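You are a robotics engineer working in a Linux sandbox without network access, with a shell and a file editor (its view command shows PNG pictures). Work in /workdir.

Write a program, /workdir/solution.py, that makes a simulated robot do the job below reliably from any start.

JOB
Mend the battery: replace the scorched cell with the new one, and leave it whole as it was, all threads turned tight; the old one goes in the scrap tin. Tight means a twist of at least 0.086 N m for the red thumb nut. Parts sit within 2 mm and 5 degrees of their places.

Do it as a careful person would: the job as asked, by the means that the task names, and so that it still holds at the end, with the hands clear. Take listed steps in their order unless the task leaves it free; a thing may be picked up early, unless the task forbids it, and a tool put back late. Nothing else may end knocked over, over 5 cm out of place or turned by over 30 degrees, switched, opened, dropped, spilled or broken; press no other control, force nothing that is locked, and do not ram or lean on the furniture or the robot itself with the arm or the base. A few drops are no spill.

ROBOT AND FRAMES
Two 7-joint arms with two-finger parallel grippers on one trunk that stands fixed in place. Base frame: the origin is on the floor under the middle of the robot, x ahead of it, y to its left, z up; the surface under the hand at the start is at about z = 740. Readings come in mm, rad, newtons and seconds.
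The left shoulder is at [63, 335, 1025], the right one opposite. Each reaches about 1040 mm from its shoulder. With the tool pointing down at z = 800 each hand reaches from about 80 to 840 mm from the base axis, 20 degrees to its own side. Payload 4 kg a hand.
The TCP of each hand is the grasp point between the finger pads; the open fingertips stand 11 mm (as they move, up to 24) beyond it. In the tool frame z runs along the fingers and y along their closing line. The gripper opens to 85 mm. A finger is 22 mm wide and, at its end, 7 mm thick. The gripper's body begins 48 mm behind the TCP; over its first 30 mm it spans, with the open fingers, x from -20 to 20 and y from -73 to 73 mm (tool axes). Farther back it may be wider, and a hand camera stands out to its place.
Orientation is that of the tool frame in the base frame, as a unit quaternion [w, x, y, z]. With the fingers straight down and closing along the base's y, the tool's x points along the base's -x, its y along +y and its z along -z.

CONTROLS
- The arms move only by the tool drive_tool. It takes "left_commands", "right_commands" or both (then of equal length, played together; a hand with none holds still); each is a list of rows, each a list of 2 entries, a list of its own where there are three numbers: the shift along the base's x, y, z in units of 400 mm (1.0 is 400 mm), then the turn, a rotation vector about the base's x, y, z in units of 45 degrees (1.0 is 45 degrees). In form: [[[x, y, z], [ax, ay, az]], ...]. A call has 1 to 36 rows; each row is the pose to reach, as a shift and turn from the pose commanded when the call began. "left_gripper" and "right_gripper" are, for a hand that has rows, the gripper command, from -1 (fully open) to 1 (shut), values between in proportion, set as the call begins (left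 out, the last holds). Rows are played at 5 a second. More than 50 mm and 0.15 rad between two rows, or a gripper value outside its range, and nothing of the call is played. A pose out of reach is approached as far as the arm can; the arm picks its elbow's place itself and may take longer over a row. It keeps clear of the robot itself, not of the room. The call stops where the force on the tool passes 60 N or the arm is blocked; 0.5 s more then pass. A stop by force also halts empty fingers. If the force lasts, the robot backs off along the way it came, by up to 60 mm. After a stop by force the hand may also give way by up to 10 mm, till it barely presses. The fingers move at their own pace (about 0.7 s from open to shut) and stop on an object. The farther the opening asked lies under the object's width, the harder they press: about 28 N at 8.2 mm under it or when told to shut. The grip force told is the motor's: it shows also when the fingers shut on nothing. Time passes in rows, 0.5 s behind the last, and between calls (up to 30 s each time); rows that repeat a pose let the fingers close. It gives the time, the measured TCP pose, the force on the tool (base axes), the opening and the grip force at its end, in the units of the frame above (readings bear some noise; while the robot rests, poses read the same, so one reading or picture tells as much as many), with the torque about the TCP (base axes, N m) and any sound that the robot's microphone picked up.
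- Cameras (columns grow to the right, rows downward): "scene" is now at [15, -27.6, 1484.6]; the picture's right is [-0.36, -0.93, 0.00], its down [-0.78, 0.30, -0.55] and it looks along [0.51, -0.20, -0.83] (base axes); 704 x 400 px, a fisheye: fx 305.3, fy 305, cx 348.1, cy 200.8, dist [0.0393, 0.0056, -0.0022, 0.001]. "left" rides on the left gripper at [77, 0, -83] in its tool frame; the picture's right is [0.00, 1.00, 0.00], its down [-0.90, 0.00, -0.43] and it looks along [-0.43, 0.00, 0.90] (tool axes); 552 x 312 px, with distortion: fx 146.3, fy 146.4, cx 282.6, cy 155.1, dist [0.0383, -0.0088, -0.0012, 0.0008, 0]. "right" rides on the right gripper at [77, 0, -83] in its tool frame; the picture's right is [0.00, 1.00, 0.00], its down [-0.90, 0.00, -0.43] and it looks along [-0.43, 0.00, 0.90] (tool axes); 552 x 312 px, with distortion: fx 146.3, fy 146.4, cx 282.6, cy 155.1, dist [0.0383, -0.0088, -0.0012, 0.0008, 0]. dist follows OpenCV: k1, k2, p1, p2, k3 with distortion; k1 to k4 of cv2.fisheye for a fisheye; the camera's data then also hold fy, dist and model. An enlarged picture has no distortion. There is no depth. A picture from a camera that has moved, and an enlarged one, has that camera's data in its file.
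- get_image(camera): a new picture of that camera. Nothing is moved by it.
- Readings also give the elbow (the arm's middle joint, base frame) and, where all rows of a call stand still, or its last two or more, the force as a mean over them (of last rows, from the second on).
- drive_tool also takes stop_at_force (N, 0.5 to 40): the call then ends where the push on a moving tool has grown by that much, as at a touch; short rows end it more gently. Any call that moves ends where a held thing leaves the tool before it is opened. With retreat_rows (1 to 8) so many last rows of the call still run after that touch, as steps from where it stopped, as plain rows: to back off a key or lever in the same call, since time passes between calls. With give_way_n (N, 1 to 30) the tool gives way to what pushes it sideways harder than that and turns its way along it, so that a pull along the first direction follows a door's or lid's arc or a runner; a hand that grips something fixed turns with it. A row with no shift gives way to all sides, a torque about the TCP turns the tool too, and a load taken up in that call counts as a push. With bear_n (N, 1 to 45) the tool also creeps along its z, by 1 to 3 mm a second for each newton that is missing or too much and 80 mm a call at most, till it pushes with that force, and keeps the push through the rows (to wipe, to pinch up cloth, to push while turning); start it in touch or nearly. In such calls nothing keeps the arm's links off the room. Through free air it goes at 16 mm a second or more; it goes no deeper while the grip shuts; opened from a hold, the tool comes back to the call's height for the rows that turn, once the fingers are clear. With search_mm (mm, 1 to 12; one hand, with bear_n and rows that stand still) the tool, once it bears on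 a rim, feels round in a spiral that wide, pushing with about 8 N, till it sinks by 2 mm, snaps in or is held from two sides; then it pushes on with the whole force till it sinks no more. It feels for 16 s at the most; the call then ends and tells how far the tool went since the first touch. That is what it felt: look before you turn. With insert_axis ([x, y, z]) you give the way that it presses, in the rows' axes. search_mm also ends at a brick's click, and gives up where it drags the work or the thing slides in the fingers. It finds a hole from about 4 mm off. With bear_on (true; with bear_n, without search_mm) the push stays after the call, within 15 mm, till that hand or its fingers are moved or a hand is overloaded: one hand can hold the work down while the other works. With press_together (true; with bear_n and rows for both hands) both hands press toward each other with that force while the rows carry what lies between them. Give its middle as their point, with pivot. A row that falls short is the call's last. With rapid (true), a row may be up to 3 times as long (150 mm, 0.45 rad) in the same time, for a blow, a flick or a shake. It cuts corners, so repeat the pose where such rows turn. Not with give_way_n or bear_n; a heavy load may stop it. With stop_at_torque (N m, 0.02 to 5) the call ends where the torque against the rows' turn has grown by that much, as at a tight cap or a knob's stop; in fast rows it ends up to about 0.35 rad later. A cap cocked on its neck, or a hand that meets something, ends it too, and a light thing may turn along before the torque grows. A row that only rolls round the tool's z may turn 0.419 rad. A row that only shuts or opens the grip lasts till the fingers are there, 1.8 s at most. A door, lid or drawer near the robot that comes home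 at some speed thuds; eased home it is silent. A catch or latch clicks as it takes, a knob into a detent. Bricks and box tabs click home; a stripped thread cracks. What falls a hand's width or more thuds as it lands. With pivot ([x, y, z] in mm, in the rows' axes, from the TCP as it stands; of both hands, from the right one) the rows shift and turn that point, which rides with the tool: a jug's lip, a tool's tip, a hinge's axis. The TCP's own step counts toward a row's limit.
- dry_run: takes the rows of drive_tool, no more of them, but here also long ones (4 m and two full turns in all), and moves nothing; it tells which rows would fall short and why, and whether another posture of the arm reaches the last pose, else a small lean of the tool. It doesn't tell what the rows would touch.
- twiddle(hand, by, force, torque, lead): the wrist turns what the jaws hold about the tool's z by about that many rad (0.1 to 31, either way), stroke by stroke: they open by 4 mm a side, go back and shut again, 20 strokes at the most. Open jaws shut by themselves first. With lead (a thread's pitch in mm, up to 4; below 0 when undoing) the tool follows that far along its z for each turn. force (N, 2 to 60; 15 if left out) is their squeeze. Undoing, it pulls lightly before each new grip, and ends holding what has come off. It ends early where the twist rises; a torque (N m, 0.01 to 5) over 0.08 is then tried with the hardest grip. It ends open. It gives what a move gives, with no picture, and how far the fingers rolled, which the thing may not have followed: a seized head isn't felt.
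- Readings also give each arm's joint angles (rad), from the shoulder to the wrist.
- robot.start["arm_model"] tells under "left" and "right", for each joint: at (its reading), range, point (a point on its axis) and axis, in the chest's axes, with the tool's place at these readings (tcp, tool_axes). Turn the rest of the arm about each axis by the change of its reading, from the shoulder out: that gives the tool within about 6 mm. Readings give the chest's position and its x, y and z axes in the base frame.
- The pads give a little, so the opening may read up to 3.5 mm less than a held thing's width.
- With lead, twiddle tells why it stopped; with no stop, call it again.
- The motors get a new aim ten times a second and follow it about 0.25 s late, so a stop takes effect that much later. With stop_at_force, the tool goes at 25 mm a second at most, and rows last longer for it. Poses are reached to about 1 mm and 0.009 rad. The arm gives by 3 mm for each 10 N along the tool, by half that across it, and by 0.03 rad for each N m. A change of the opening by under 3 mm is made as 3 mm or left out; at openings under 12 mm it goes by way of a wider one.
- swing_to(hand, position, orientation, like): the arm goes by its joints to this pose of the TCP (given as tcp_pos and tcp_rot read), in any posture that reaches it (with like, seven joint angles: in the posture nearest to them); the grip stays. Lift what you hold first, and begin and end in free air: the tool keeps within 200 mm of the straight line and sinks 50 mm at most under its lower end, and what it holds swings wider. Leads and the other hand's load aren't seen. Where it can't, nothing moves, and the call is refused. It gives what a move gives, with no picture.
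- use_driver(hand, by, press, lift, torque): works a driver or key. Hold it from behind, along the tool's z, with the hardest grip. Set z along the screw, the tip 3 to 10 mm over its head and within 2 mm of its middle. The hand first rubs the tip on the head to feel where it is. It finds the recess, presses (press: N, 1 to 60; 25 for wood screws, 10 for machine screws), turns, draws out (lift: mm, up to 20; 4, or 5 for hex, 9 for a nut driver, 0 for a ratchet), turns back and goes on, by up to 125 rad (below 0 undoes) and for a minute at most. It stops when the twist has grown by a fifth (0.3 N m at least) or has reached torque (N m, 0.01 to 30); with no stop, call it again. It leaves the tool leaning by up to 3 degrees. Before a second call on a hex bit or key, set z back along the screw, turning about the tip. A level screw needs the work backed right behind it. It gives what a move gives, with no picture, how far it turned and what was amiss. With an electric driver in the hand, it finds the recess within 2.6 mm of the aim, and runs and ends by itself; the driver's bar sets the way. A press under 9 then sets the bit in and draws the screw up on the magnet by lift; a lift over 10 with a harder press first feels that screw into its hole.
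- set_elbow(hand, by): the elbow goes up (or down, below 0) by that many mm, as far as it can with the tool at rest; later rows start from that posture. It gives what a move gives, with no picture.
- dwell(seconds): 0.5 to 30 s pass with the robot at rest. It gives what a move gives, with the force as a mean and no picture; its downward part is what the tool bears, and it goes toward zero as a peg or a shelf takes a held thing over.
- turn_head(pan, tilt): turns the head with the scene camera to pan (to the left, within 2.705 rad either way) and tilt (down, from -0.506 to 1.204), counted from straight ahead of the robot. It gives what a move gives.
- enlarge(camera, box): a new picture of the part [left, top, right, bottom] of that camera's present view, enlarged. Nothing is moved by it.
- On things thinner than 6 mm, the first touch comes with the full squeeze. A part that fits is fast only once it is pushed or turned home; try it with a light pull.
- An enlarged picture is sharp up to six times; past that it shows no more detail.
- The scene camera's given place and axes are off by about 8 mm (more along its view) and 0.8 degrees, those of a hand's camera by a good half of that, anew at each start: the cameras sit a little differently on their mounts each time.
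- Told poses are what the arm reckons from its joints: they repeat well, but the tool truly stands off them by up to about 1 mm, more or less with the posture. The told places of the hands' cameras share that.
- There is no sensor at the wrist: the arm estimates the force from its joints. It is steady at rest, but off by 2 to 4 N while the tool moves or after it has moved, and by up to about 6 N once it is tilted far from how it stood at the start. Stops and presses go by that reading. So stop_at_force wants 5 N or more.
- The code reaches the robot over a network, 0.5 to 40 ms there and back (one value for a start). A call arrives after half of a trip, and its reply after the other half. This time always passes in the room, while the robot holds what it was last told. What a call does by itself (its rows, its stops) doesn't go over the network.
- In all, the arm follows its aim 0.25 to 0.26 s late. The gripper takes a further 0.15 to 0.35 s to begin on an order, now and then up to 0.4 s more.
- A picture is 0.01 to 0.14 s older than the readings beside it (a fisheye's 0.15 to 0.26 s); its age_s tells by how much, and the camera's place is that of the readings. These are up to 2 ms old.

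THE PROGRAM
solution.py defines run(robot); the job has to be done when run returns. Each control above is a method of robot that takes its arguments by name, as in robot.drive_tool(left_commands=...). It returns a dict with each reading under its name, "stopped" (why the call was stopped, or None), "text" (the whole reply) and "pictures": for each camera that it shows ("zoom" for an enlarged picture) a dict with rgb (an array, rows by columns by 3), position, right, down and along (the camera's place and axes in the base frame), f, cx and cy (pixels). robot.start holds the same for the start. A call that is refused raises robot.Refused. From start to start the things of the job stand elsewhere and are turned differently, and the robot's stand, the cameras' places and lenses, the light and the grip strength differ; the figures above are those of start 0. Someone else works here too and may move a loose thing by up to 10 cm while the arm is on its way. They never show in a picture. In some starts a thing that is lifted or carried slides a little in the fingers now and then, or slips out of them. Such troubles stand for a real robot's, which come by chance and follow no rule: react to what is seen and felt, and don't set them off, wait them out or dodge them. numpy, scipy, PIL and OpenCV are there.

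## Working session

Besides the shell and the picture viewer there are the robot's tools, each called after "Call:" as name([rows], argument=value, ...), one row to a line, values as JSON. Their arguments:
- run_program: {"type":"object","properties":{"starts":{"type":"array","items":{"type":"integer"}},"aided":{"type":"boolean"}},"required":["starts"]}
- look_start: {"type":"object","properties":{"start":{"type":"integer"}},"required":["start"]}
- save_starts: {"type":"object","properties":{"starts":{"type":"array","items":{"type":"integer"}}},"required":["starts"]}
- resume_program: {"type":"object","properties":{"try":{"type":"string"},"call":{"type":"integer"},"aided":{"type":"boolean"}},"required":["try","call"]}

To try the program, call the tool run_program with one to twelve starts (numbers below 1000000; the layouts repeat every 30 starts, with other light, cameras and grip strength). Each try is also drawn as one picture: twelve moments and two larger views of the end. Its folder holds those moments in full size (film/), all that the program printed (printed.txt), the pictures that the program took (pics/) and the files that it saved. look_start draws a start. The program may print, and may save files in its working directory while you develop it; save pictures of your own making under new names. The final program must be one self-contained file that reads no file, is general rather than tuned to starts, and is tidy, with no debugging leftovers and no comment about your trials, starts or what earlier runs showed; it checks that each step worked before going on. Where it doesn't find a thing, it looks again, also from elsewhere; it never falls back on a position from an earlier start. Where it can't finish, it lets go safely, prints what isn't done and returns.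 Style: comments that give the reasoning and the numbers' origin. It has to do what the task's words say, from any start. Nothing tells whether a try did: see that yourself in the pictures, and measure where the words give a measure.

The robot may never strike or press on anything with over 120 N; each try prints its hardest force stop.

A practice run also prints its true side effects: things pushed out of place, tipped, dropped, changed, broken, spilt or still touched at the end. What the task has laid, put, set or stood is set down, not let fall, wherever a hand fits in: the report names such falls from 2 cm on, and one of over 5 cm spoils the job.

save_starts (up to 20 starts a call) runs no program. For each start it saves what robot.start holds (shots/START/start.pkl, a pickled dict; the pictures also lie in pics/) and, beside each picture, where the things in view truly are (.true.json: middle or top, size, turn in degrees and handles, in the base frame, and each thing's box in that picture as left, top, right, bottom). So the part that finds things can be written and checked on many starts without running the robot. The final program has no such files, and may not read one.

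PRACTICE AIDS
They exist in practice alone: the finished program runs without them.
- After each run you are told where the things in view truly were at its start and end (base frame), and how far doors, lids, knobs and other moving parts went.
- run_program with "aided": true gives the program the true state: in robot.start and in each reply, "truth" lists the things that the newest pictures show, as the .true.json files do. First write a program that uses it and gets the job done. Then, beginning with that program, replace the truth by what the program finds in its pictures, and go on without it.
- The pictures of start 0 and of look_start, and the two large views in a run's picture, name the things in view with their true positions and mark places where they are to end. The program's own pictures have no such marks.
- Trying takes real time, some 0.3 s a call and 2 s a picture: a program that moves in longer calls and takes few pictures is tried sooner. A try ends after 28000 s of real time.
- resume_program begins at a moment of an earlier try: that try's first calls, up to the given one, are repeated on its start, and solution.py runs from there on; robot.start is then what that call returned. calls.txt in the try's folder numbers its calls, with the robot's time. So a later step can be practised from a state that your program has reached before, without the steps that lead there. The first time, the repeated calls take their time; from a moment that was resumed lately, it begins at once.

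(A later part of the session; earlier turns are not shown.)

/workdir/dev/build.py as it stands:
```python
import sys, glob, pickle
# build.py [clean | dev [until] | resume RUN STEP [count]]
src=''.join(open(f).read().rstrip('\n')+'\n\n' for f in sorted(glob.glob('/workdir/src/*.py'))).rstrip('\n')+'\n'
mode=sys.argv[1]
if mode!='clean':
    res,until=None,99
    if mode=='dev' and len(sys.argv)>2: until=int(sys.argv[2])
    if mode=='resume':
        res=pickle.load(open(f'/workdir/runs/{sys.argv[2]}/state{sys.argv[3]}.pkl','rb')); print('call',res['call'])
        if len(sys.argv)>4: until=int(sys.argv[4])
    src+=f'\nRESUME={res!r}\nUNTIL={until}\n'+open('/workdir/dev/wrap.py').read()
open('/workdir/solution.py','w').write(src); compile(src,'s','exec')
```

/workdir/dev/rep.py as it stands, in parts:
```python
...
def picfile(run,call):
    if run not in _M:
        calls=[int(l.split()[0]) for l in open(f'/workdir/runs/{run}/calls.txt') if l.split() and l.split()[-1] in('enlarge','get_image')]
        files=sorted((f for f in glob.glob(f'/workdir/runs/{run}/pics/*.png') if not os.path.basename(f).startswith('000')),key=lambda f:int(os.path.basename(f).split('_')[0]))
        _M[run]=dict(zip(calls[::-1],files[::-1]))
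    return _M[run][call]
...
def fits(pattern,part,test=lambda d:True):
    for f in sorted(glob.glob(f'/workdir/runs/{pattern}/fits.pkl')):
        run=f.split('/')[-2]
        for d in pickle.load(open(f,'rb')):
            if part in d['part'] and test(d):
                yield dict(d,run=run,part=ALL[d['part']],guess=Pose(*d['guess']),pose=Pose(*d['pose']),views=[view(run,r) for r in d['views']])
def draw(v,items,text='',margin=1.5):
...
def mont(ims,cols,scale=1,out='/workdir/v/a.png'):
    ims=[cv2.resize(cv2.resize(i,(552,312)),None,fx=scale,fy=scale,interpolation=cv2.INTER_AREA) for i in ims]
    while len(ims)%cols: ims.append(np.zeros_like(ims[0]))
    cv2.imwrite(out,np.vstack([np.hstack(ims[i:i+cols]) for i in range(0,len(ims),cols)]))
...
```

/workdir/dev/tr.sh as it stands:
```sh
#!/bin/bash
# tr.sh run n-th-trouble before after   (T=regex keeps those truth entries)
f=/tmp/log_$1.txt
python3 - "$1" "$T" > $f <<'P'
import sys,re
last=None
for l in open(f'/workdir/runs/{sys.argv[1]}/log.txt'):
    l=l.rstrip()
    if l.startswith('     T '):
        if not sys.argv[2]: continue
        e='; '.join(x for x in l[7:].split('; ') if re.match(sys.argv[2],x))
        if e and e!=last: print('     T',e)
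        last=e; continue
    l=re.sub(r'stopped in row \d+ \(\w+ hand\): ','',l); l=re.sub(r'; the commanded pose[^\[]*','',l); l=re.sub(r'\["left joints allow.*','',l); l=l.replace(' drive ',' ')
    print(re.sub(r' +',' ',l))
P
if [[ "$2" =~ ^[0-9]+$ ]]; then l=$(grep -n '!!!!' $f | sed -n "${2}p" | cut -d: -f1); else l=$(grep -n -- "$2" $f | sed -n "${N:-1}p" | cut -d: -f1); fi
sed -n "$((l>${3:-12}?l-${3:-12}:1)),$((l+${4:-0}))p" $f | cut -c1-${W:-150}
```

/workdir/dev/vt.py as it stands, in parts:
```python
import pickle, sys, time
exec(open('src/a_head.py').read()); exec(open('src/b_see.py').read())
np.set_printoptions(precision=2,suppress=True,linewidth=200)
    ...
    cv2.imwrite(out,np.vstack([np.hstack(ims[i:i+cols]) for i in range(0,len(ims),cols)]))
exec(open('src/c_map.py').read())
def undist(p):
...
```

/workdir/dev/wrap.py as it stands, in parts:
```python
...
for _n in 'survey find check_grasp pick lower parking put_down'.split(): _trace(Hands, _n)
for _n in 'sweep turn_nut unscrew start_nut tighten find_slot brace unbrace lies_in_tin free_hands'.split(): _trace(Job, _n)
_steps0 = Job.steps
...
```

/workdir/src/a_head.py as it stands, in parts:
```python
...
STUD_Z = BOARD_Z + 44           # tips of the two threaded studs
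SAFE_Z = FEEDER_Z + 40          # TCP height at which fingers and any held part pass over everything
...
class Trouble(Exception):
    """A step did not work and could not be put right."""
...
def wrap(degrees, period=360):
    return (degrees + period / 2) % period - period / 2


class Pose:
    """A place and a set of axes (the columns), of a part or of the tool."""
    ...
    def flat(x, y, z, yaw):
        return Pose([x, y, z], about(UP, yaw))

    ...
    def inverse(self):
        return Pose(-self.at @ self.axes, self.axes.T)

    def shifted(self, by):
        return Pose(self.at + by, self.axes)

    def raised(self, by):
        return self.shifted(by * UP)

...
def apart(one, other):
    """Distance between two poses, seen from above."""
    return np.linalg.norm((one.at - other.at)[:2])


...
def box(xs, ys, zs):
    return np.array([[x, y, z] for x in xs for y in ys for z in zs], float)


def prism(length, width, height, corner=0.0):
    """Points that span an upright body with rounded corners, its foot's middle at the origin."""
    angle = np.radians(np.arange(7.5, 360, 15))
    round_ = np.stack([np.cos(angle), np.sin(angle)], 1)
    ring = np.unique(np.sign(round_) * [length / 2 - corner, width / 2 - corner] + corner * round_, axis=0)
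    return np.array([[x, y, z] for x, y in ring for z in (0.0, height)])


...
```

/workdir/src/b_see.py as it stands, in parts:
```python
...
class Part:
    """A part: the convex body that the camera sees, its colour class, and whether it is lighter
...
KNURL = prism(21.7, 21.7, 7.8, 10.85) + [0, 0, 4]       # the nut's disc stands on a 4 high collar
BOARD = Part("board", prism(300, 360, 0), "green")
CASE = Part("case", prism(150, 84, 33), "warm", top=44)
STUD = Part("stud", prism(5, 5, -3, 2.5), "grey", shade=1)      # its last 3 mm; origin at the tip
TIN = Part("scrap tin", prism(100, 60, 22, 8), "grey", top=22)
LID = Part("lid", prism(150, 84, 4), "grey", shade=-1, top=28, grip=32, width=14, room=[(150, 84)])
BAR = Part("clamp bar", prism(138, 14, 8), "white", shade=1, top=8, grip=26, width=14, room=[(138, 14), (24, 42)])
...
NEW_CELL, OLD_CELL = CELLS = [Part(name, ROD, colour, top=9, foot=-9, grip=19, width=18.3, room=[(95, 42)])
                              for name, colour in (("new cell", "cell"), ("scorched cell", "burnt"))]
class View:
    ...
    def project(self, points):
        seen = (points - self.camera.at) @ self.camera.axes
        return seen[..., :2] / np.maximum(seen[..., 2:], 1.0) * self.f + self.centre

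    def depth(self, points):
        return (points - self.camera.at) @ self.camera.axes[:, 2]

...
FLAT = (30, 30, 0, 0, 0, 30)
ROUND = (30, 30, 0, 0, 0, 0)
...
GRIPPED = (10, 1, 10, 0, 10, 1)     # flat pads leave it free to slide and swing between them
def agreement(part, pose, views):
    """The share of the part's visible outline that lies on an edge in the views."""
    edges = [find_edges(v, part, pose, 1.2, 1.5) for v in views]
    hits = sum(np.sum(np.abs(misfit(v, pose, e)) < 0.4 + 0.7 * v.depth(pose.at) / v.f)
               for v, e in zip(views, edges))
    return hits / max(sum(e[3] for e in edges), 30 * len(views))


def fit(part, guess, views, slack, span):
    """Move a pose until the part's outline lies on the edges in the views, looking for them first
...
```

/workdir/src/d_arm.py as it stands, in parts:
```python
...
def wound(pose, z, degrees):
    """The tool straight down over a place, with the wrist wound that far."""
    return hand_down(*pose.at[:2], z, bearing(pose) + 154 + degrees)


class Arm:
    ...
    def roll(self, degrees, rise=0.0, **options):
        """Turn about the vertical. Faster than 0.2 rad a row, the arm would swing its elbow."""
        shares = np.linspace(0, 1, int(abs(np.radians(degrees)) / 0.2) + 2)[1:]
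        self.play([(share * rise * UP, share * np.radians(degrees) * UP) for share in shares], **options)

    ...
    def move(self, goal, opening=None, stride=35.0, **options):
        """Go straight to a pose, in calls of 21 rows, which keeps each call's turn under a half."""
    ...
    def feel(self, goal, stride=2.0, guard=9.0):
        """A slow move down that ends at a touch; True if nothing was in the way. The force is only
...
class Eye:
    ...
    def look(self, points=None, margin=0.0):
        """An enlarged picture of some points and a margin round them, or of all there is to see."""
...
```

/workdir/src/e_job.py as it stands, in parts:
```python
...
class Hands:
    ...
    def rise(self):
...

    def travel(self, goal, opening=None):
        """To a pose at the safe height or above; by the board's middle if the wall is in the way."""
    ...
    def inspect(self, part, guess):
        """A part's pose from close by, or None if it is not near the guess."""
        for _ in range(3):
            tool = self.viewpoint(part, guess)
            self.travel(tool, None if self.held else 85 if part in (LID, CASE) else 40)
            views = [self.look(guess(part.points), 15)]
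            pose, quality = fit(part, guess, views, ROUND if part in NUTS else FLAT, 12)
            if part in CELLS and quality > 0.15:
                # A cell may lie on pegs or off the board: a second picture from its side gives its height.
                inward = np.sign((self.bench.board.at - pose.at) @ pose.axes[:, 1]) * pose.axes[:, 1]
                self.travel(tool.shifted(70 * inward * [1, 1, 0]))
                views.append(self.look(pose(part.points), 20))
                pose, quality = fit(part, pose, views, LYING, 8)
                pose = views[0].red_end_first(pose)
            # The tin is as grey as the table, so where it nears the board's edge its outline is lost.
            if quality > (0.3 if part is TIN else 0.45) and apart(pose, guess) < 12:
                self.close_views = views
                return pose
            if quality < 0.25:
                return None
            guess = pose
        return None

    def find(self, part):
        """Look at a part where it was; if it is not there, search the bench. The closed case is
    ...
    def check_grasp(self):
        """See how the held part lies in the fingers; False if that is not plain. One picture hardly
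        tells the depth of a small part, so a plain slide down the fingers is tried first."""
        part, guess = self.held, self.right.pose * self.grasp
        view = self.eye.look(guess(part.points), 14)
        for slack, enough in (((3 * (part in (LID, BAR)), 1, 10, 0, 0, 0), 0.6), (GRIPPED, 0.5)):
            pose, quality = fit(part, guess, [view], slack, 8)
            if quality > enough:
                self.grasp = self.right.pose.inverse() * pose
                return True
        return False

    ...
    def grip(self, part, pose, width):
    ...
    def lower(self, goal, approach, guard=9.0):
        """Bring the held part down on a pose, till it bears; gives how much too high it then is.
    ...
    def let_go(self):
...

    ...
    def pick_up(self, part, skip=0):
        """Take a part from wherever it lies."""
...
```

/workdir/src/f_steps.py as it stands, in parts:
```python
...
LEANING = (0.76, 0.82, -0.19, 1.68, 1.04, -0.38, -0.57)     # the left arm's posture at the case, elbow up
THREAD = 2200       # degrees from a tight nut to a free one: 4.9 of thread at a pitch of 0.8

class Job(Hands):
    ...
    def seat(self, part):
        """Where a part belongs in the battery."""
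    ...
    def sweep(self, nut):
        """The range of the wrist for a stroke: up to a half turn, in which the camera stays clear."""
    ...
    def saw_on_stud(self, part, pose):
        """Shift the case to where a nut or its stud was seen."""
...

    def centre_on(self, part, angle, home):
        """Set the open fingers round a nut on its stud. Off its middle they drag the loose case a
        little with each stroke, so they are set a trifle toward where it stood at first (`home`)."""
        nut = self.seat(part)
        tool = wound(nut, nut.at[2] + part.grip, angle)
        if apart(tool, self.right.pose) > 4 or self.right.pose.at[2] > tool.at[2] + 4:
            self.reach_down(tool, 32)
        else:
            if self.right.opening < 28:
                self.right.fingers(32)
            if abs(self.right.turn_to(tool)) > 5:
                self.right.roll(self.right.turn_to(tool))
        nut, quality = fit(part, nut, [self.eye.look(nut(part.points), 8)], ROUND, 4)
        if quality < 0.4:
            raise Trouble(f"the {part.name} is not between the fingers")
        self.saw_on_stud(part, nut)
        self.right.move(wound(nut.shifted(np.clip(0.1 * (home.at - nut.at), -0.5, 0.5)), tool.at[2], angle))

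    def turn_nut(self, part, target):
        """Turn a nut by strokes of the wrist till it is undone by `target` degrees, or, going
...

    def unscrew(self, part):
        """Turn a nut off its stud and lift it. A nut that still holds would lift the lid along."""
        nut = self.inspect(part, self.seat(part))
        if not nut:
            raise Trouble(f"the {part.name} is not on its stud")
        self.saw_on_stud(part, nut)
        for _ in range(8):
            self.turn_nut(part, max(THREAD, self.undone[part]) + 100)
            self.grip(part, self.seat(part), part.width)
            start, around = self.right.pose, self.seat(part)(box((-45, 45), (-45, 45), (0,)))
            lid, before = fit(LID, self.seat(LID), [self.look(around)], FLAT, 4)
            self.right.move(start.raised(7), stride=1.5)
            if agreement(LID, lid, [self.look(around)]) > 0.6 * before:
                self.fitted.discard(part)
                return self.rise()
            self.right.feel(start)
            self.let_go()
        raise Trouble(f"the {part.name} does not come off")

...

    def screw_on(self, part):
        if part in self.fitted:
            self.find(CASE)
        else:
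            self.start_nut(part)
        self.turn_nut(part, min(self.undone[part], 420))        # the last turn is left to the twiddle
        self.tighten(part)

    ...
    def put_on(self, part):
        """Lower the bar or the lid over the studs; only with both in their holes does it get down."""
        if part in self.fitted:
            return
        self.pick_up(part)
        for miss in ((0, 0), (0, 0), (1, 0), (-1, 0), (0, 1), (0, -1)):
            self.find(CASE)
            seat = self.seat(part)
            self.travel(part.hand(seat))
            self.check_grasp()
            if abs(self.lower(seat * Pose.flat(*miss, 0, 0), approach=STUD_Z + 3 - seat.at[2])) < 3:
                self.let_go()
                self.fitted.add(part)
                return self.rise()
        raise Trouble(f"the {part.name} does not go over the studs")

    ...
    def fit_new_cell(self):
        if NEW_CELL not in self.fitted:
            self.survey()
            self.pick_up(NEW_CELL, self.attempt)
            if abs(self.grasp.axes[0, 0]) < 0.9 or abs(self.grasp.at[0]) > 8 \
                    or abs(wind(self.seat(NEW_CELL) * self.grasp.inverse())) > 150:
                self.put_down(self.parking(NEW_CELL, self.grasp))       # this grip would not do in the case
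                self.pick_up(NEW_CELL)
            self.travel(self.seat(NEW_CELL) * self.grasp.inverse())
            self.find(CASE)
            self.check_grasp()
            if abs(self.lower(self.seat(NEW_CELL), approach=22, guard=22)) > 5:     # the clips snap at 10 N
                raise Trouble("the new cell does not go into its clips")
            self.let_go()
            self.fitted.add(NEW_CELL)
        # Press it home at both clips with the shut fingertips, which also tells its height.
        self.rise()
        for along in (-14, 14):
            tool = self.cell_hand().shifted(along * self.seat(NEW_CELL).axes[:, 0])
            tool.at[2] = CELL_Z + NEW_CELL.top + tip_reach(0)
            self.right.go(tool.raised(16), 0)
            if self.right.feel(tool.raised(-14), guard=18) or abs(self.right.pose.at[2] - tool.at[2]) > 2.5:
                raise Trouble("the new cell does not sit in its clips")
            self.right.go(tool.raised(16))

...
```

View /workdir/v/a.png

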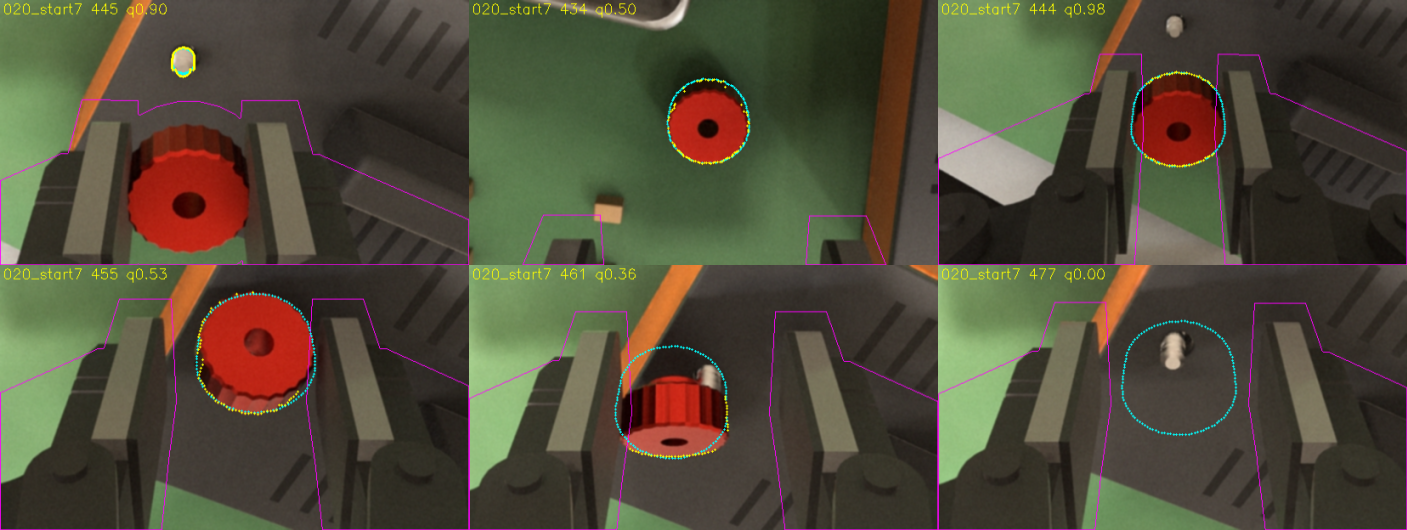

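```bash
cd /workdir && cat > dev/t5.py <<'P'
exec(open('/workdir/dev/rep.py').read())
d=list(fits('020_start7','stud'))[0]; v=d['views'][0]
f=picfile('020_start7',445); im=cv2.imread(f); print(im.shape, v.f, v.depth(d['guess'].at))
c=v.project(d['guess'].at).astype(int)
crop=cv2.resize(im[c[1]-40:c[1]+30,c[0]-35:c[0]+35],None,fx=8,fy=8,interpolation=cv2.INTER_CUBIC)
b=crop.copy()
for z,col in ((0,(0,255,0)),(-7,(0,0,255))):
    for u in v.project(d['guess'](prism(5,5,0,2.5)+[0,0,z])): cv2.circle(b,tuple(((u-[c[0]-35,c[1]-40]+.5)*8).astype(int)),2,col,-1)
f=picfile('020_start7',477); im=cv2.imread(f); e=cv2.resize(im[60:150,230:320],(560,560),interpolation=cv2.INTER_CUBIC)
cv2.imwrite('v/a.png',np.hstack([crop,b,e]))
P
python3 dev/t5.py; W=150 T='nut' dev/tr.sh 020_start7 '^ 449 ' 0 22
```

```text
(315, 552, 3) 886.7 172.43505093605484
 449 752s r 358.4 -355.6 819.9 y-140.2 t0.7 w21.6 F [-0.3 0.6 0.7] j7 25 ey -396 g9.0
     T nut 358 -355 800 y147 t1; nut 402 -536 756 y-1 t0
 450 754s r 358.7 -355.3 817.9 y-140.2 t0.1 w21.3 F [ 1.8 -0.1 1.8] j7 25 ey -397 g9.0 STOP force
 451 755s r 358.7 -355.3 817.9 y-140.2 t0.2 w21.3 F [ 2.3 -0.5 2. ] j7 25 ey -397 g9.0 STOP force
 < lower 1.442585214346309
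 off [0.4 0.2 1.4]
     T nut 359 -355 800 y57 t1; nut 402 -536 756 y-1 t0
 452 758s r 359.3 -355.5 817.8 y129.8 t0.3 w21.3 F [ 1.2 -0.6 4.2] j7 -39 ey -338
     T nut 362 -355 799 y64 t34; nut 402 -536 756 y-1 t0
 453 759s r 358.5 -354.6 816.7 y129.8 t0.3 w30.3 F [ 1.1 -0.4 1.3] j7 -39 ey -338
 > turn_nut left nut 420
 > sweep 358.0 -355.2 791.7 y-76.6 t0.0
 < sweep (-110, 70)
     T nut 362 -354 798 y91 t58; nut 402 -536 756 y-1 t0
 454 762s r 358.8 -355.0 816.8 y-140.0 t0.4 w30.3 F [ 1.5 -0.2 -0.2] j7 26 ey -394
 fit left nut [455] 364.5 -353.6 791.7 y-76.6 t0.0 d [-0.1 6.7 0. ] q0.53
 456 762s r 363.8 -353.8 817.7 y-139.6 t0.2 w30.3 F [-0.3 -0.5 0.1] j7 26 ey -395
 457 764s r 363.7 -353.7 817.6 y-139.6 t0.2 w22.8 F [-0.1 -0.6 0.1] j7 26 ey -395
     T nut 363 -354 799 y5 t57; nut 402 -536 756 y-1 t0
 458 767s r 363.6 -354.1 817.9 y128.7 t0.3 w21.9 F [ 1.3 -1. 0. ] j7 -40 ey -333 STOP the torque grew by the amount asked
 > tighten left nut
 > sweep 364.5 -353.6 791.7 y-76.6 t0.0
 < sweep (-110, 70)
```

View /workdir/v/a.png

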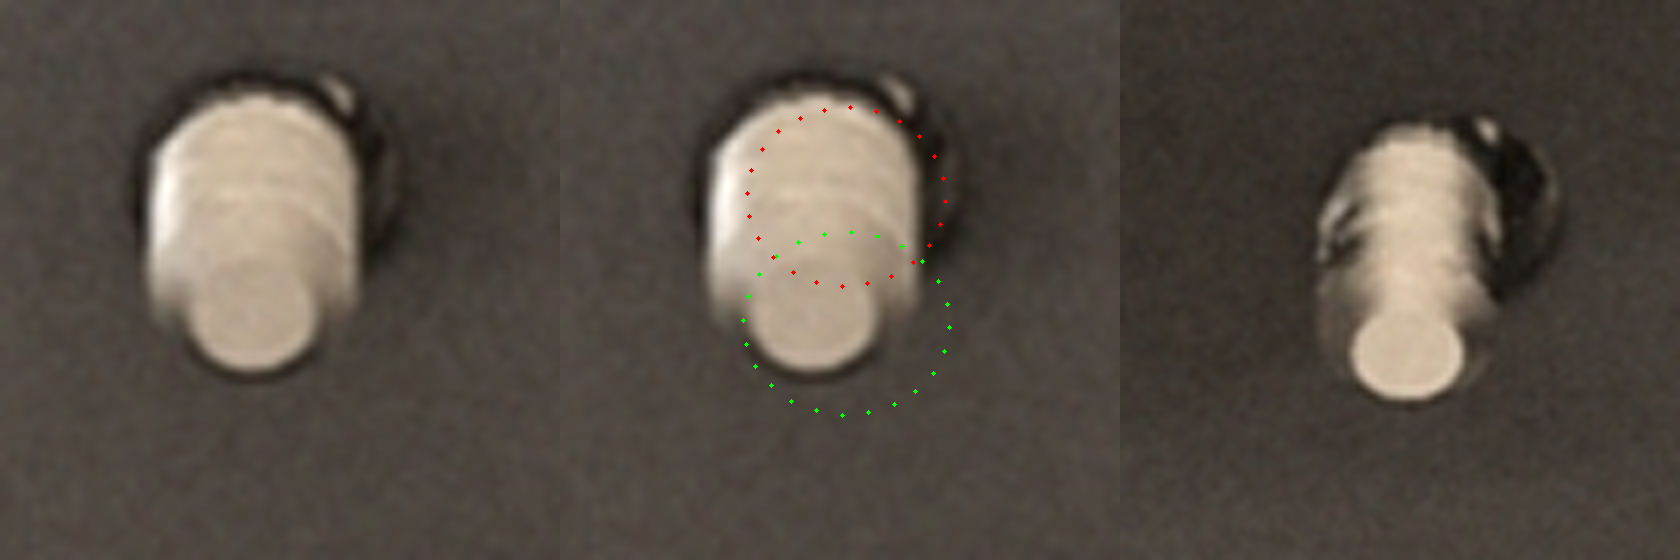

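```bash
cd /workdir && cat > dev/t5.py <<'P'
exec(open('/workdir/dev/rep.py').read())
F=[d for d in fits('0[12][09]_*','new cell',lambda d:len(d['views'])==1 and d['slack'][2]>0 and d['slack'][0]>0)]
F+=[d for d in fits('019_*','scorched cell',lambda d:len(d['views'])==1 and d['slack'][2]>0)][:4]
ims=[]
for d in F:
    p,q=fit(d['part'],d['guess'],d['views'],(0,1,10,0,0,0),8)
    ims.append(draw(d['views'][0],[(d['part'],p)],'%s q%.2f dz%.1f'%(d['run'],q,(d['guess'].inverse()*p).at[2])))
mont(ims,3,0.95)
P
python3 dev/t5.py
```

```text
(no output)
```

View /workdir/v/a.png

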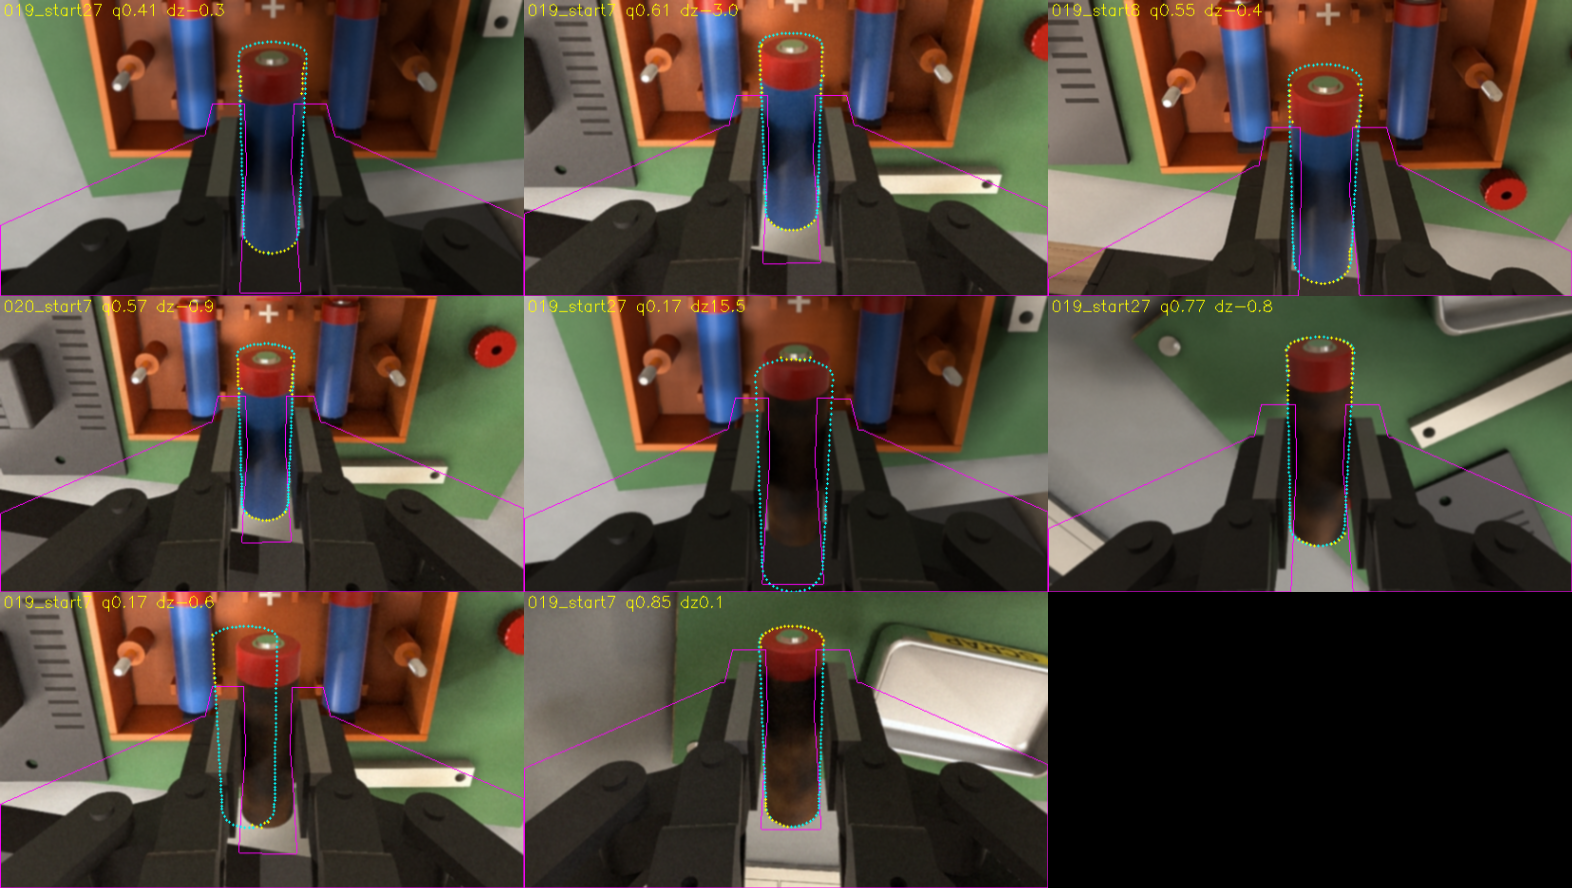

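```bash
cd /workdir && cat > dev/t6.py <<'P'
exec(open('/workdir/dev/rep.py').read())
F=[d for d in fits('0[12][0-9]_*','nut',lambda d:tuple(d['slack'])==ROUND and d['q']>0.3)]
print(len(F))
o0=outline
def o1(view,points):
    p,n=o0(view,points); k=p[:,2]>points[:,2].min()+0.5
    return p[k],n[k]
rng=np.random.default_rng(0); R=[]
for d in F:
    row=[d['span'],d['q']]
    for o in (o0,o1):
        outline=o
        g=d['pose'].shifted(np.r_[rng.normal(0,d['span']/4,2),0])
        p,q=fit(d['part'],g,d['views'],ROUND,d['span']); e=(p.at-d['pose'].at)@d['views'][0].tool.axes
        row+=[e[0],e[1],q]
    R.append(row)
R=np.array(R)
for s in (12,4):
    r=R[R[:,0]==s]; print(s,len(r)); print(np.percentile(r,[0,5,50,95,100],axis=0))
outline=o0
d=list(fits('020_start7','stud'))[0]
for lo in (-1,-2,-3.5):
    S=Part('stud',np.vstack([prism(3.2,3.2,0,1.6),prism(5.1,5.1,-7.3-lo,2.55)+[0,0,lo]]),'grey',shade=1)
    p,q=fit(S,d['guess'],d['views'],ROUND,3); print(lo,p.at,q,d['guess'].at)
P
python3 dev/t6.py
```

```text
198
12 14
[[12.    0.5  -0.01 -0.18  0.52 -0.   -0.13  0.23]
 [12.    0.53 -0.01 -0.07  0.54 -0.   -0.06  0.3 ]
 [12.    0.69 -0.   -0.    0.69  0.06  0.    0.58]
 [12.    0.91  0.    0.01  0.89  0.13  0.02  0.88]
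 [12.    0.93  0.    0.01  0.93  0.15  0.02  0.89]]
4 184
[[ 4.    0.36 -0.01 -0.03  0.35 -0.12 -0.06  0.63]
 [ 4.    0.64 -0.01 -0.01  0.64 -0.06 -0.03  0.75]
 [ 4.    0.86 -0.    0.    0.86 -0.01 -0.    0.89]
 [ 4.    0.97  0.    0.01  0.97  0.04  0.02  0.96]
 [ 4.    0.99  0.03  0.03  0.99  0.06  0.2   0.99]]
-1 [ 356.73 -356.28  794.  ] 0.85 [ 356.88 -357.2   794.  ]
-2 [ 356.6  -356.37  794.  ] 0.9166666666666666 [ 356.88 -357.2   794.  ]
-3.5 [ 356.55 -356.41  794.  ] 0.9916666666666667 [ 356.88 -357.2   794.  ]
```

```bash
cd /workdir && cat > dev/ed.py <<'P'
A,B,C,D,E,F,W='src/a_head.py','src/b_see.py','src/c_map.py','src/d_arm.py','src/e_job.py','src/f_steps.py','dev/wrap.py'
def sub(f,a,b,n=1):
    s=open(f).read(); assert s.count(a)>=1,(f,a); assert n==0 or s.count(a)==n,(f,a,s.count(a)); open(f,'w').write(s.replace(a,b))
def span(f,a,b,new):
    s=open(f).read(); i=s.index(a); j=s.index(b,i) if b else len(s); open(f,'w').write(s[:i]+new+s[j:])
P
python3 - <<'P'
exec(open('dev/ed.py').read())
sub(B,'''STUD = Part("stud", prism(5, 5, -3, 2.5), "grey", shade=1)      # its last 3 mm; origin at the tip
''','''STUD = Part("stud", SHANK, "grey", shade=1)
''')
sub(B,'''BOARD = Part(''','''SHANK = np.vstack([prism(3.2, 3.2, 0, 1.6),             # what shines of a stud: its flat tip (the origin)
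                   prism(5.1, 5.1, 3.8, 2.55) - [0, 0, 7.3]])       # and the thread down to the lid
BOARD = Part(''')
sub(E,'''            if quality > (0.3 if part is TIN else 0.45) and''','''            if quality > (0.3 if part is TIN else 0.4) and''')
sub(E,'''(((3 * (part in (LID, BAR)), 1, 10, 0, 0, 0), 0.6), (GRIPPED, 0.5))''','''(((3 * (part in (LID, BAR)), 1, 10, 0, 0, 0), 0.5), (GRIPPED, 0.6))''')
sub(F,'''        nut, quality = fit(part, nut, [self.eye.look(nut(part.points), 8)], ROUND, 4)
        if quality < 0.4:''','''        nut, quality = fit(part, nut, [self.eye.look(nut(part.points), 8)], ROUND, 4)
        if quality < 0.4 or apart(nut, tool) > 5:''')
span(F,'    def unscrew(','    def screw_on(','''    def thread_holds(self, part):
        """Lift the gripped nut by 7. If its thread holds, the lid comes along, and is set down again."""
        start, around = self.right.pose, self.seat(part)(box((-45, 45), (-45, 45), (0,)))
        lid, before = fit(LID, self.seat(LID), [self.look(around)], FLAT, 4)
        self.right.move(start.raised(7), stride=1.5)
        holds = agreement(LID, lid, [self.look(around)]) < 0.6 * before
        if holds:
            self.right.feel(start)
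        return holds

    def unscrew(self, part):
        """Turn a nut off its stud and lift it."""
        nut = self.inspect(part, self.seat(part))
        if not nut:
            raise Trouble(f"the {part.name} is not on its stud")
        self.saw_on_stud(part, nut)
        for _ in range(8):
            self.turn_nut(part, max(THREAD, self.undone[part]) + 100)
            self.grip(part, self.seat(part), part.width)
            if not self.thread_holds(part):
                self.fitted.discard(part)
                return self.rise()
            self.let_go()
        raise Trouble(f"the {part.name} does not come off")

    def start_nut(self, part):
        """Set a nut on its stud and catch the thread; it is let go only once that holds."""
        self.pick_up(part)
        for miss in MISSES:
            self.find(CASE)
            self.undone[part] = THREAD
            low, high = self.sweep(self.seat(part))
            self.travel(wound(self.seat(part), SAFE_Z, high))
            self.check_grasp()
            # The lid has play on the studs, so the stud itself is the mark.
            stud = Pose.flat(*self.seat(part).at[:2], STUD_Z, 0)
            stud, quality = fit(STUD, stud, [self.look(stud(STUD.points), 8)], ROUND, 3)
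            if quality > 0.5:
                self.saw_on_stud(part, stud)
            nut = Pose.flat(*self.seat(part).at + [*miss, 0], (self.right.pose * self.grasp).yaw)
            if abs(self.lower(nut, approach=4)) < 3.5:
                self.right.roll(low - high, -1.0)
                if self.thread_holds(part):
                    self.undone[part] -= high - low
                    self.let_go()
                    self.fitted.add(part)
                    return
        raise Trouble(f"the {part.name} does not catch its thread")

''')
sub(F,'for miss in ((0, 0), (0, 0), (1, 0), (-1, 0), (0, 1), (0, -1)):','for miss in MISSES:')
sub(F,'''THREAD = 2200 ''','''MISSES = ((0, 0), (0, 0), (1, 0), (-1, 0), (0, 1), (0, -1))         # offsets for a part that won't go over a stud
THREAD = 2200 ''')
sub(F,'''            self.travel(self.seat(NEW_CELL) * self.grasp.inverse())
            self.find(CASE)
            self.check_grasp()
            if abs(self.lower(self.seat(NEW_CELL), approach=22, guard=22)) > 5:     # the clips snap at 10 N''','''            self.check_grasp()          # here, since its red cap hardly shows against the orange case
            self.travel(self.seat(NEW_CELL) * self.grasp.inverse())
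            self.find(CASE)
            # The clips snap at 10 N. On the case's wall it would be 27 too high; less may be a slide.
            if not -4 < self.lower(self.seat(NEW_CELL), approach=22, guard=22) < 15:''')
sub(W,"unscrew start_nut","unscrew thread_holds start_nut")
P
python3 dev/build.py resume 020_start7 9
```

```text
call 432
```

Call:
resume_program(try="020_start7", call=432, aided=true)

```text
start 7: the program ran to its end; ended at 1225 s after 189 calls; force stops 0; side effects: none; picture: runs/021_start7/film.png
truly, at the start (base frame, mm): battery case middle [370.0, -423.0, 772.0], turned -76.0 degrees; battery case lid middle [370.0, -423.0, 797.0], turned -76.0 degrees; cell middle [491.0, -317.0, 759.0], turned -84.0 degrees; red thumb nut middle [355.0, -363.0, 793.0], turned -76.0 degrees; red thumb nut middle [385.0, -483.0, 793.0], turned -76.0 degrees; scrap tin top [492.0, -441.0, 754.0], turned -90.0 degrees; scrap tin middle [492.0, -441.0, 761.0], turned -90.0 degrees; green kit board middle [406.0, -416.0, 748.0], turned -84.0 degrees; label middle [475.0, -140.0, 816.0], turned -90.0 degrees; mailer right outer wall middle [375.0, -20.0, 741.0], turned to -0.0 degrees (shut 90.0, open 0.0); mailer right wall top middle [375.0, -55.0, 741.0], turned to 0.0 degrees (shut 90.0, open 0.0); mailer right inner wall middle [375.0, -89.0, 741.0], turned to 0.0 degrees (shut 90.0, open 0.0); mailer right back ear middle [462.0, -10.0, 741.0], turned to 0.0 degrees (shut 90.0, open 0.0); mailer right front ear middle [288.0, -10.0, 741.0], turned to -0.0 degrees (shut 90.0, open 0.0); mailer middle [375.0, 100.0, 741.0], turned -90.0 degrees; microcontroller middle [375.0, -162.0, 748.0], turned -4.0 degrees
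truly, at the end (base frame, mm): battery case middle [369.0, -411.0, 772.0], turned -77.0 degrees; white clamp bar middle [370.0, -411.0, 779.0], turned -78.0 degrees; battery case lid middle [370.0, -411.0, 797.0], turned -77.0 degrees; cell middle [361.0, -376.0, 765.0], turned -77.0 degrees; cell middle [369.0, -411.0, 765.0], turned -77.0 degrees; cell middle [377.0, -446.0, 765.0], turned -77.0 degrees; red thumb nut middle [356.0, -350.0, 793.0], turned 55.0 degrees; red thumb nut middle [383.0, -471.0, 793.0], turned 92.0 degrees; scorched cell middle [493.0, -441.0, 763.0], turned -180.0 degrees; scrap tin top [492.0, -441.0, 754.0], turned -90.0 degrees; green kit board middle [406.0, -416.0, 748.0], turned -84.0 degrees; scrap tin middle [492.0, -441.0, 761.0], turned -90.0 degrees; mailer middle [375.0, 100.0, 741.0], turned -90.0 degrees; mailer front wall middle [287.0, 100.0, 741.0], turned to 0.0 degrees (shut 90.0, open 0.0); mailer back wall middle [463.0, 100.0, 741.0], turned to -0.0 degrees (shut 90.0, open 0.0); mailer right outer wall middle [375.0, -20.0, 741.0], turned to -0.0 degrees (shut 90.0, open 0.0)
truly, parts that move: mailer right outer wall turns from 90 (shut) to 0 (open) degrees: -0 at the start, -0 to -0 on the way, -0 at the end; mailer right wall top turns from 90 (shut) to 0 (open) degrees: 0 at the start, 0 to 0 on the way, 0 at the end; mailer right inner wall turns from 90 (shut) to 0 (open) degrees: 0 at the start, 0 to 0 on the way, 0 at the end; mailer right back ear turns from 90 (shut) to 0 (open) degrees: 0 at the start, 0 to 0 on the way, 0 at the end; mailer right front ear turns from 90 (shut) to 0 (open) degrees: -0 at the start, -0 to -0 on the way, -0 at the end; mailer front wall turns from 90 (shut) to 0 (open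) degrees: 0 at the start, 0 to 0 on the way, 0 at the end; mailer back wall turns from 90 (shut) to 0 (open) degrees: -0 at the start, -0 to -0 on the way, -0 at the end
screw on the left nut: the fingers did not close on the left nut
The battery is mended.
```

```bash
cd /workdir && W=190 T='nut|case' dev/tr.sh 021_start7 'start_nut' 0 400 | grep -v "^ *T" | awk 'NR<62 || /twidd|TROUB|====|thread|tighten/' | cut -c1-260; grep twidd runs/021_start7/log.txt | cut -c100-420
```

```text
 > start_nut left nut
 > find left nut
 438 735s r 450.3 -366.4 856.1 y103.1 t0.3 w40.5 F [ 0.3 0.5 -0.9] j7 -66 ey -335
 fit left nut [439] 449.3 -366.2 750.0 y-76.7 t0.0 d [-0.1 -0.8 0. ] q0.54
 < find 449.3 -366.2 750.0 y-76.7 t0.0
 > pick left nut 449.3 -366.2 750.0 y-76.7 t0.0
 440 736s r 448.9 -366.2 856.1 y103.5 t0.4 w34.5 F [ 0.9 1.8 -0.8] j7 -66 ey -337
 441 740s r 449.0 -365.9 785.8 y103.1 t0.4 w34.5 F [ 1.6 -2. 0. ] j7 -66 ey -343 g9.0
 442 742s r 449.5 -366.6 774.9 y103.6 t0.2 w34.5 F [ 1.8 -0.5 1.1] j7 -65 ey -347 g9.0
 443 743s r 449.4 -366.5 775.0 y103.6 t0.5 w0.0 F [ 1.5 -1. 1.5] j7 -65 ey -345
 444 745s r 449.4 -366.5 775.0 y103.6 t0.5 w30.0 F [ 1.7 -1.1 1.4] j7 -65 ey -345
!!!! TROUBLE 444 pick the fingers did not close on the left nut
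 > free_hands
 445 746s r 449.4 -366.5 775.0 y103.6 t0.5 w30.0 F [ 1.7 -0.8 1.4] j7 -65 ey -345
 446 747s r 449.3 -366.6 856.3 y103.6 t0.5 w30.0 F [ 2.6 -0.2 -0.9] j7 -67 ey -337
 > unbrace
==== 9 screw on the left nut attempt 1 call 446 t 747.1
 > start_nut left nut
 > find left nut
 447 748s r 449.7 -366.7 856.4 y103.1 t0.2 w39.9 F [ 0.5 0.1 -0.9] j7 -67 ey -337
 fit left nut [448] 449.3 -366.2 750.0 y-76.7 t0.0 d [0. 0. 0.] q0.00
 > survey
 449 750s r 366.7 -315.9 1019.6 y90.0 t0.4 w84.9 F [ 1.2 -1.4 -0.8] j7 -91 ey -333
 451 752s r 367.0 -456.8 1020.0 y90.2 t0.1 w84.9 F [1.3 0.5 0.1] j7 -65 ey -339
 fit board [450, 452] 406.9 -416.9 750.0 y5.5 t0.0 d [ 0.1 -2. 0. ] q0.85
 453 756s r 429.0 -283.2 856.0 y180.0 t0.3 w40.5 F [ 0.4 -0.9 1. ] j7 -9 ey -322
 fit left nut [454] 428.6 -284.7 750.0 y-0.0 t0.0 d [ 0.6 -0.7 0. ] q0.72
 < find 428.6 -284.7 750.0 y-0.0 t0.0
 > pick left nut 428.6 -284.7 750.0 y0.0 t0.0
 455 757s r 428.2 -284.9 855.8 y179.9 t0.4 w34.5 F [-0.2 0. 0.6] j7 -9 ey -321
 456 761s r 428.0 -284.9 786.3 y179.9 t0.2 w34.5 F [ 3.1 -0.9 2.1] j7 -9 ey -315 g9.0
 457 763s r 429.2 -284.2 775.7 y179.9 t0.2 w34.5 F [ 2.5 -0.4 0.9] j7 -10 ey -313 g9.0
 458 764s r 429.2 -284.3 775.6 y179.9 t0.2 w21.6 F [ 2.6 -0.3 1.1] j7 -10 ey -313
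 459 767s r 429.2 -284.6 799.8 y179.9 t0.2 w21.6 F [ 0.1 0.1 -1.8] j7 -9 ey -316
 460 768s r 428.8 -284.8 855.9 y179.9 t0.2 w21.3 F [0.8 1.3 0.5] j7 -9 ey -322
 > find case
 461 770s r 370.8 -417.5 855.9 y-180.0 t0.5 w21.3 F [ 1. 1.6 -0.4] j7 14 ey -375
 fit lid [462] 371.6 -417.4 783.0 y-76.7 t0.0 d [0.1 0.5 0. ] q1.00
 < find 371.6 -417.4 750.0 y-76.7 t0.0
 > sweep 357.3 -357.1 791.9 y-76.7 t0.0
 < sweep (-110, 70)
 463 772s r 357.2 -356.7 855.5 y-140.5 t0.5 w21.3 F [ 2.4 -2.3 -1.3] j7 38 ey -372
 > check_grasp
 fit left nut [464] 356.7 -356.9 833.8 y39.6 t0.4 d [-0. 0. 3.9] q0.98
 < check_grasp True
 grasp [-0.5 -0. 21.7] [-0.1 0.1 -0.1]
 fit stud [465] 356.8 -356.5 794.0 y-0.0 t0.0 d [-0.5 0.6 0. ] q0.99
 > lower 356.8 -356.5 791.9 y39.6 t0.0
 466 773s r 357.4 -356.6 856.7 y-140.1 t0.3 w21.3 F [ 2.2 -0.4 -0.4] j7 37 ey -370
 467 775s r 357.7 -355.6 823.1 y-140.6 t0.5 w21.3 F [1.1 0. 0.7] j7 34 ey -375 g9.0
 468 776s r 357.2 -356.3 821.0 y-140.6 t0.4 w21.3 F [ 1.6 0.3 -0.6] j7 34 ey -373 g9.0
 469 777s r 357.1 -356.5 817.3 y-140.1 t0.5 w21.3 F [ 2.3 0. -0.4] j7 35 ey -378 g9.0
 470 779s r 357.2 -356.5 813.0 y-140.6 t0.3 w21.3 F [ 1.6 -0.2 1.1] j7 34 ey -377 g9.0 STOP force
 471 780s r 357.2 -356.5 813.0 y-140.6 t0.3 w21.3 F [ 1.4 -0.3 1.1] j7 34 ey -377 g9.0 STOP force
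 < lower -0.6129895325532289
 off [-0.1 -0.2 -0.6]
 472 784s r 356.8 -356.2 812.5 y39.3 t0.1 w21.3 F [-1.5 0.8 3. ] j7 -95 ey -250
 > thread_holds left nut
 fit lid [473] 371.6 -416.3 783.0 y-76.8 t0.0 d [-0.5 0.7 0. ] q0.98
 474 786s r 357.2 -355.9 818.3 y39.6 t0.4 w21.3 F [ 1.3 -2.2 -5.2] j7 -96 ey -251
 476 787s r 356.9 -356.6 813.1 y39.2 t0.6 w21.3 F [ 1.2 0.1 -0.7] j7 -97 ey -246 g9.0
 < thread_holds True
 > tighten left nut
 487 809s r twidd 357.2 -355.7 816.4 y45.2 t0.6 w32.4 F [ 0.1 -1. 1.2] j7 -93 ey -260 ['fingers rolled: 3.054', 'strokes: 2']
 491 823s r twidd 356.8 -355.9 816.6 y45.0 t0.2 w32.7 F [ 2.3 -0.3 0.6] j7 -93 ey -258 ['fingers rolled: 3.054', 'strokes: 2']
 495 837s r twidd 357.4 -354.9 816.5 y45.0 t0.3 w32.7 F [-0.6 -0.9 -0.8] j7 -94 ey -256 ['fingers rolled: 3.054', 'strokes: 2']
 499 851s r twidd 356.5 -355.2 815.6 y44.9 t0.3 w32.7 F [ 2.9 -1.3 -0.4] j7 -93 ey -258 ['fingers rolled: 3.054', 'strokes: 2']
 503 866s r twidd 355.9 -354.6 814.6 y45.0 t0.1 w32.4 F [ 0.1 0.1 -0.2] j7 -93 ey -257 ['fingers rolled: 3.054', 'strokes: 2']
 507 880s r twidd 355.6 -354.6 814.6 y45.5 t0.1 w32.4 F [ 1.6 -0.5 0. ] j7 -92 ey -257 ['fingers rolled: 3.054', 'strokes: 2']
 511 895s r twidd 354.4 -354.0 814.4 y45.3 t0.0 w32.4 F [ 1.4 -0.8 -0.5] j7 -93 ey -256 ['fingers rolled: 3.054', 'strokes: 2']
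 515 909s r twidd 354.8 -353.8 814.0 y45.4 t0.6 w32.7 F [ 1.6 -0.5 -0.1] j7 -92 ey -259 ['fingers rolled: 3.054', 'strokes: 2']
 519 924s r twidd 355.3 -353.6 813.1 y45.5 t0.3 w32.7 F [ 0.5 -0.5 1.3] j7 -92 ey -256 ['fingers rolled: 3.054', 'strokes: 2']
 523 938s r twidd 356.2 -351.5 813.0 y45.6 t0.1 w32.7 F [ 0.2 -0.4 -1.7] j7 -92 ey -254 ['fingers rolled: 3.054', 'strokes: 2']
 527 952s r twidd 355.5 -351.6 812.9 y45.5 t0.3 w32.4 F [ 0.8 -0.9 0.5] j7 -93 ey -253 ['fingers rolled: 3.054', 'strokes: 2']
 531 971s r twidd 355.0 -351.7 812.3 y-151.9 t0.5 w32.4 F [0.5 0.2 1.1] j7 25 ey -369 STOP the twist at the wrist rose to the torque asked for ['fingers rolled: 0.733', 'strokes: 2']
 535 984s r twidd 355.1 -351.6 812.5 y-144.8 t0.3 w32.7 F [ 1.5 -1.2 -0.5] j7 29 ey -373 STOP the twist at the wrist rose to the torque asked for ['fingers rolled: 0.035', 'strokes: 2']
==== 10 screw on the right nut attempt 0 call 536 t 985.1
 > thread_holds right nut
 < thread_holds True
 > tighten right nut
 571 1044s r twidd 388.2 -471.5 816.3 y26.2 t0.3 w32.4 F [ 1.6 -0.1 -1.4] j7 -91 ey -304 ['fingers rolled: 3.054', 'strokes: 2']
 575 1058s r twidd 387.3 -471.4 816.6 y26.3 t0.1 w32.4 F [0.1 1.3 0.9] j7 -92 ey -303 ['fingers rolled: 3.054', 'strokes: 2']
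 579 1073s r twidd 386.4 -472.0 816.3 y26.5 t0.2 w32.4 F [ 1. 1. -0.1] j7 -91 ey -306 ['fingers rolled: 3.054', 'strokes: 2']
 583 1087s r twidd 387.2 -471.4 815.0 y26.2 t0.0 w32.4 F [ 0.4 -0.5 -1.1] j7 -91 ey -305 ['fingers rolled: 3.054', 'strokes: 2']
 587 1101s r twidd 385.3 -472.0 814.8 y26.5 t0.3 w32.7 F [ 1.9 -0.1 -1.2] j7 -91 ey -307 ['fingers rolled: 3.054', 'strokes: 2']
 591 1116s r twidd 386.0 -472.2 814.7 y26.0 t0.1 w32.7 F [-0.3 -1.3 1.2] j7 -92 ey -305 ['fingers rolled: 3.054', 'strokes: 2']
 595 1130s r twidd 386.1 -472.5 814.5 y25.9 t0.2 w32.7 F [-0.5 0.4 0.1] j7 -92 ey -306 ['fingers rolled: 3.054', 'strokes: 2']
 599 1144s r twidd 383.7 -472.6 814.2 y26.0 t0.2 w32.4 F [ 1.7 -0.7 0.7] j7 -91 ey -307 ['fingers rolled: 3.054', 'strokes: 2']
 603 1158s r twidd 383.6 -472.9 813.7 y25.9 t0.2 w32.4 F [ 1.6 0. -0.3] j7 -91 ey -306 ['fingers rolled: 3.054', 'strokes: 2']
 607 1173s r twidd 383.1 -472.6 812.8 y26.0 t0.1 w32.4 F [2.4 0. 0.7] j7 -91 ey -307 ['fingers rolled: 3.054', 'strokes: 2']
 611 1187s r twidd 382.7 -472.7 812.1 y25.8 t0.4 w32.4 F [ 1.8 -1.3 0.3] j7 -91 ey -308 ['fingers rolled: 3.054', 'strokes: 2']
 615 1206s r twidd 383.0 -473.0 812.5 y123.4 t0.3 w32.4 F [ 0.7 0.2 -2. ] j7 -17 ey -379 STOP the twist at the wrist rose to the torque asked for ['fingers rolled: 1.222', 'strokes: 3']
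 619 1221s r twidd 382.9 -471.9 812.4 y-162.4 t0.5 w32.4 F [0.4 0. 0.9] j7 37 ey -429 STOP the twist at the wrist rose to the torque asked for ['fingers rolled: 0.017', 'strokes: 2']
==== 11 take the hands clear attempt 0 call 620 t 1221.8
 rolled: 3.054', 'strokes: 2']
 rolled: 3.054', 'strokes: 2']
 rolled: 3.054', 'strokes: 2']
 rolled: 3.054', 'strokes: 2']
 rolled: 3.054', 'strokes: 2']
 rolled: 3.054', 'strokes: 2']
 rolled: 3.054', 'strokes: 2']
 rolled: 3.054', 'strokes: 2']
 rolled: 3.054', 'strokes: 2']
 rolled: 3.054', 'strokes: 2']
 rolled: 3.054', 'strokes: 2']
st at the wrist rose to the torque asked for ['fingers rolled: 0.733', 'strokes: 2']
twist at the wrist rose to the torque asked for ['fingers rolled: 0.035', 'strokes: 2']
s rolled: 3.054', 'strokes: 2']
olled: 3.054', 'strokes: 2']
s rolled: 3.054', 'strokes: 2']
s rolled: 3.054', 'strokes: 2']
s rolled: 3.054', 'strokes: 2']
s rolled: 3.054', 'strokes: 2']
s rolled: 3.054', 'strokes: 2']
s rolled: 3.054', 'strokes: 2']
s rolled: 3.054', 'strokes: 2']
olled: 3.054', 'strokes: 2']
s rolled: 3.054', 'strokes: 2']
 twist at the wrist rose to the torque asked for ['fingers rolled: 1.222', 'strokes: 3']
ist at the wrist rose to the torque asked for ['fingers rolled: 0.017', 'strokes: 2']
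```

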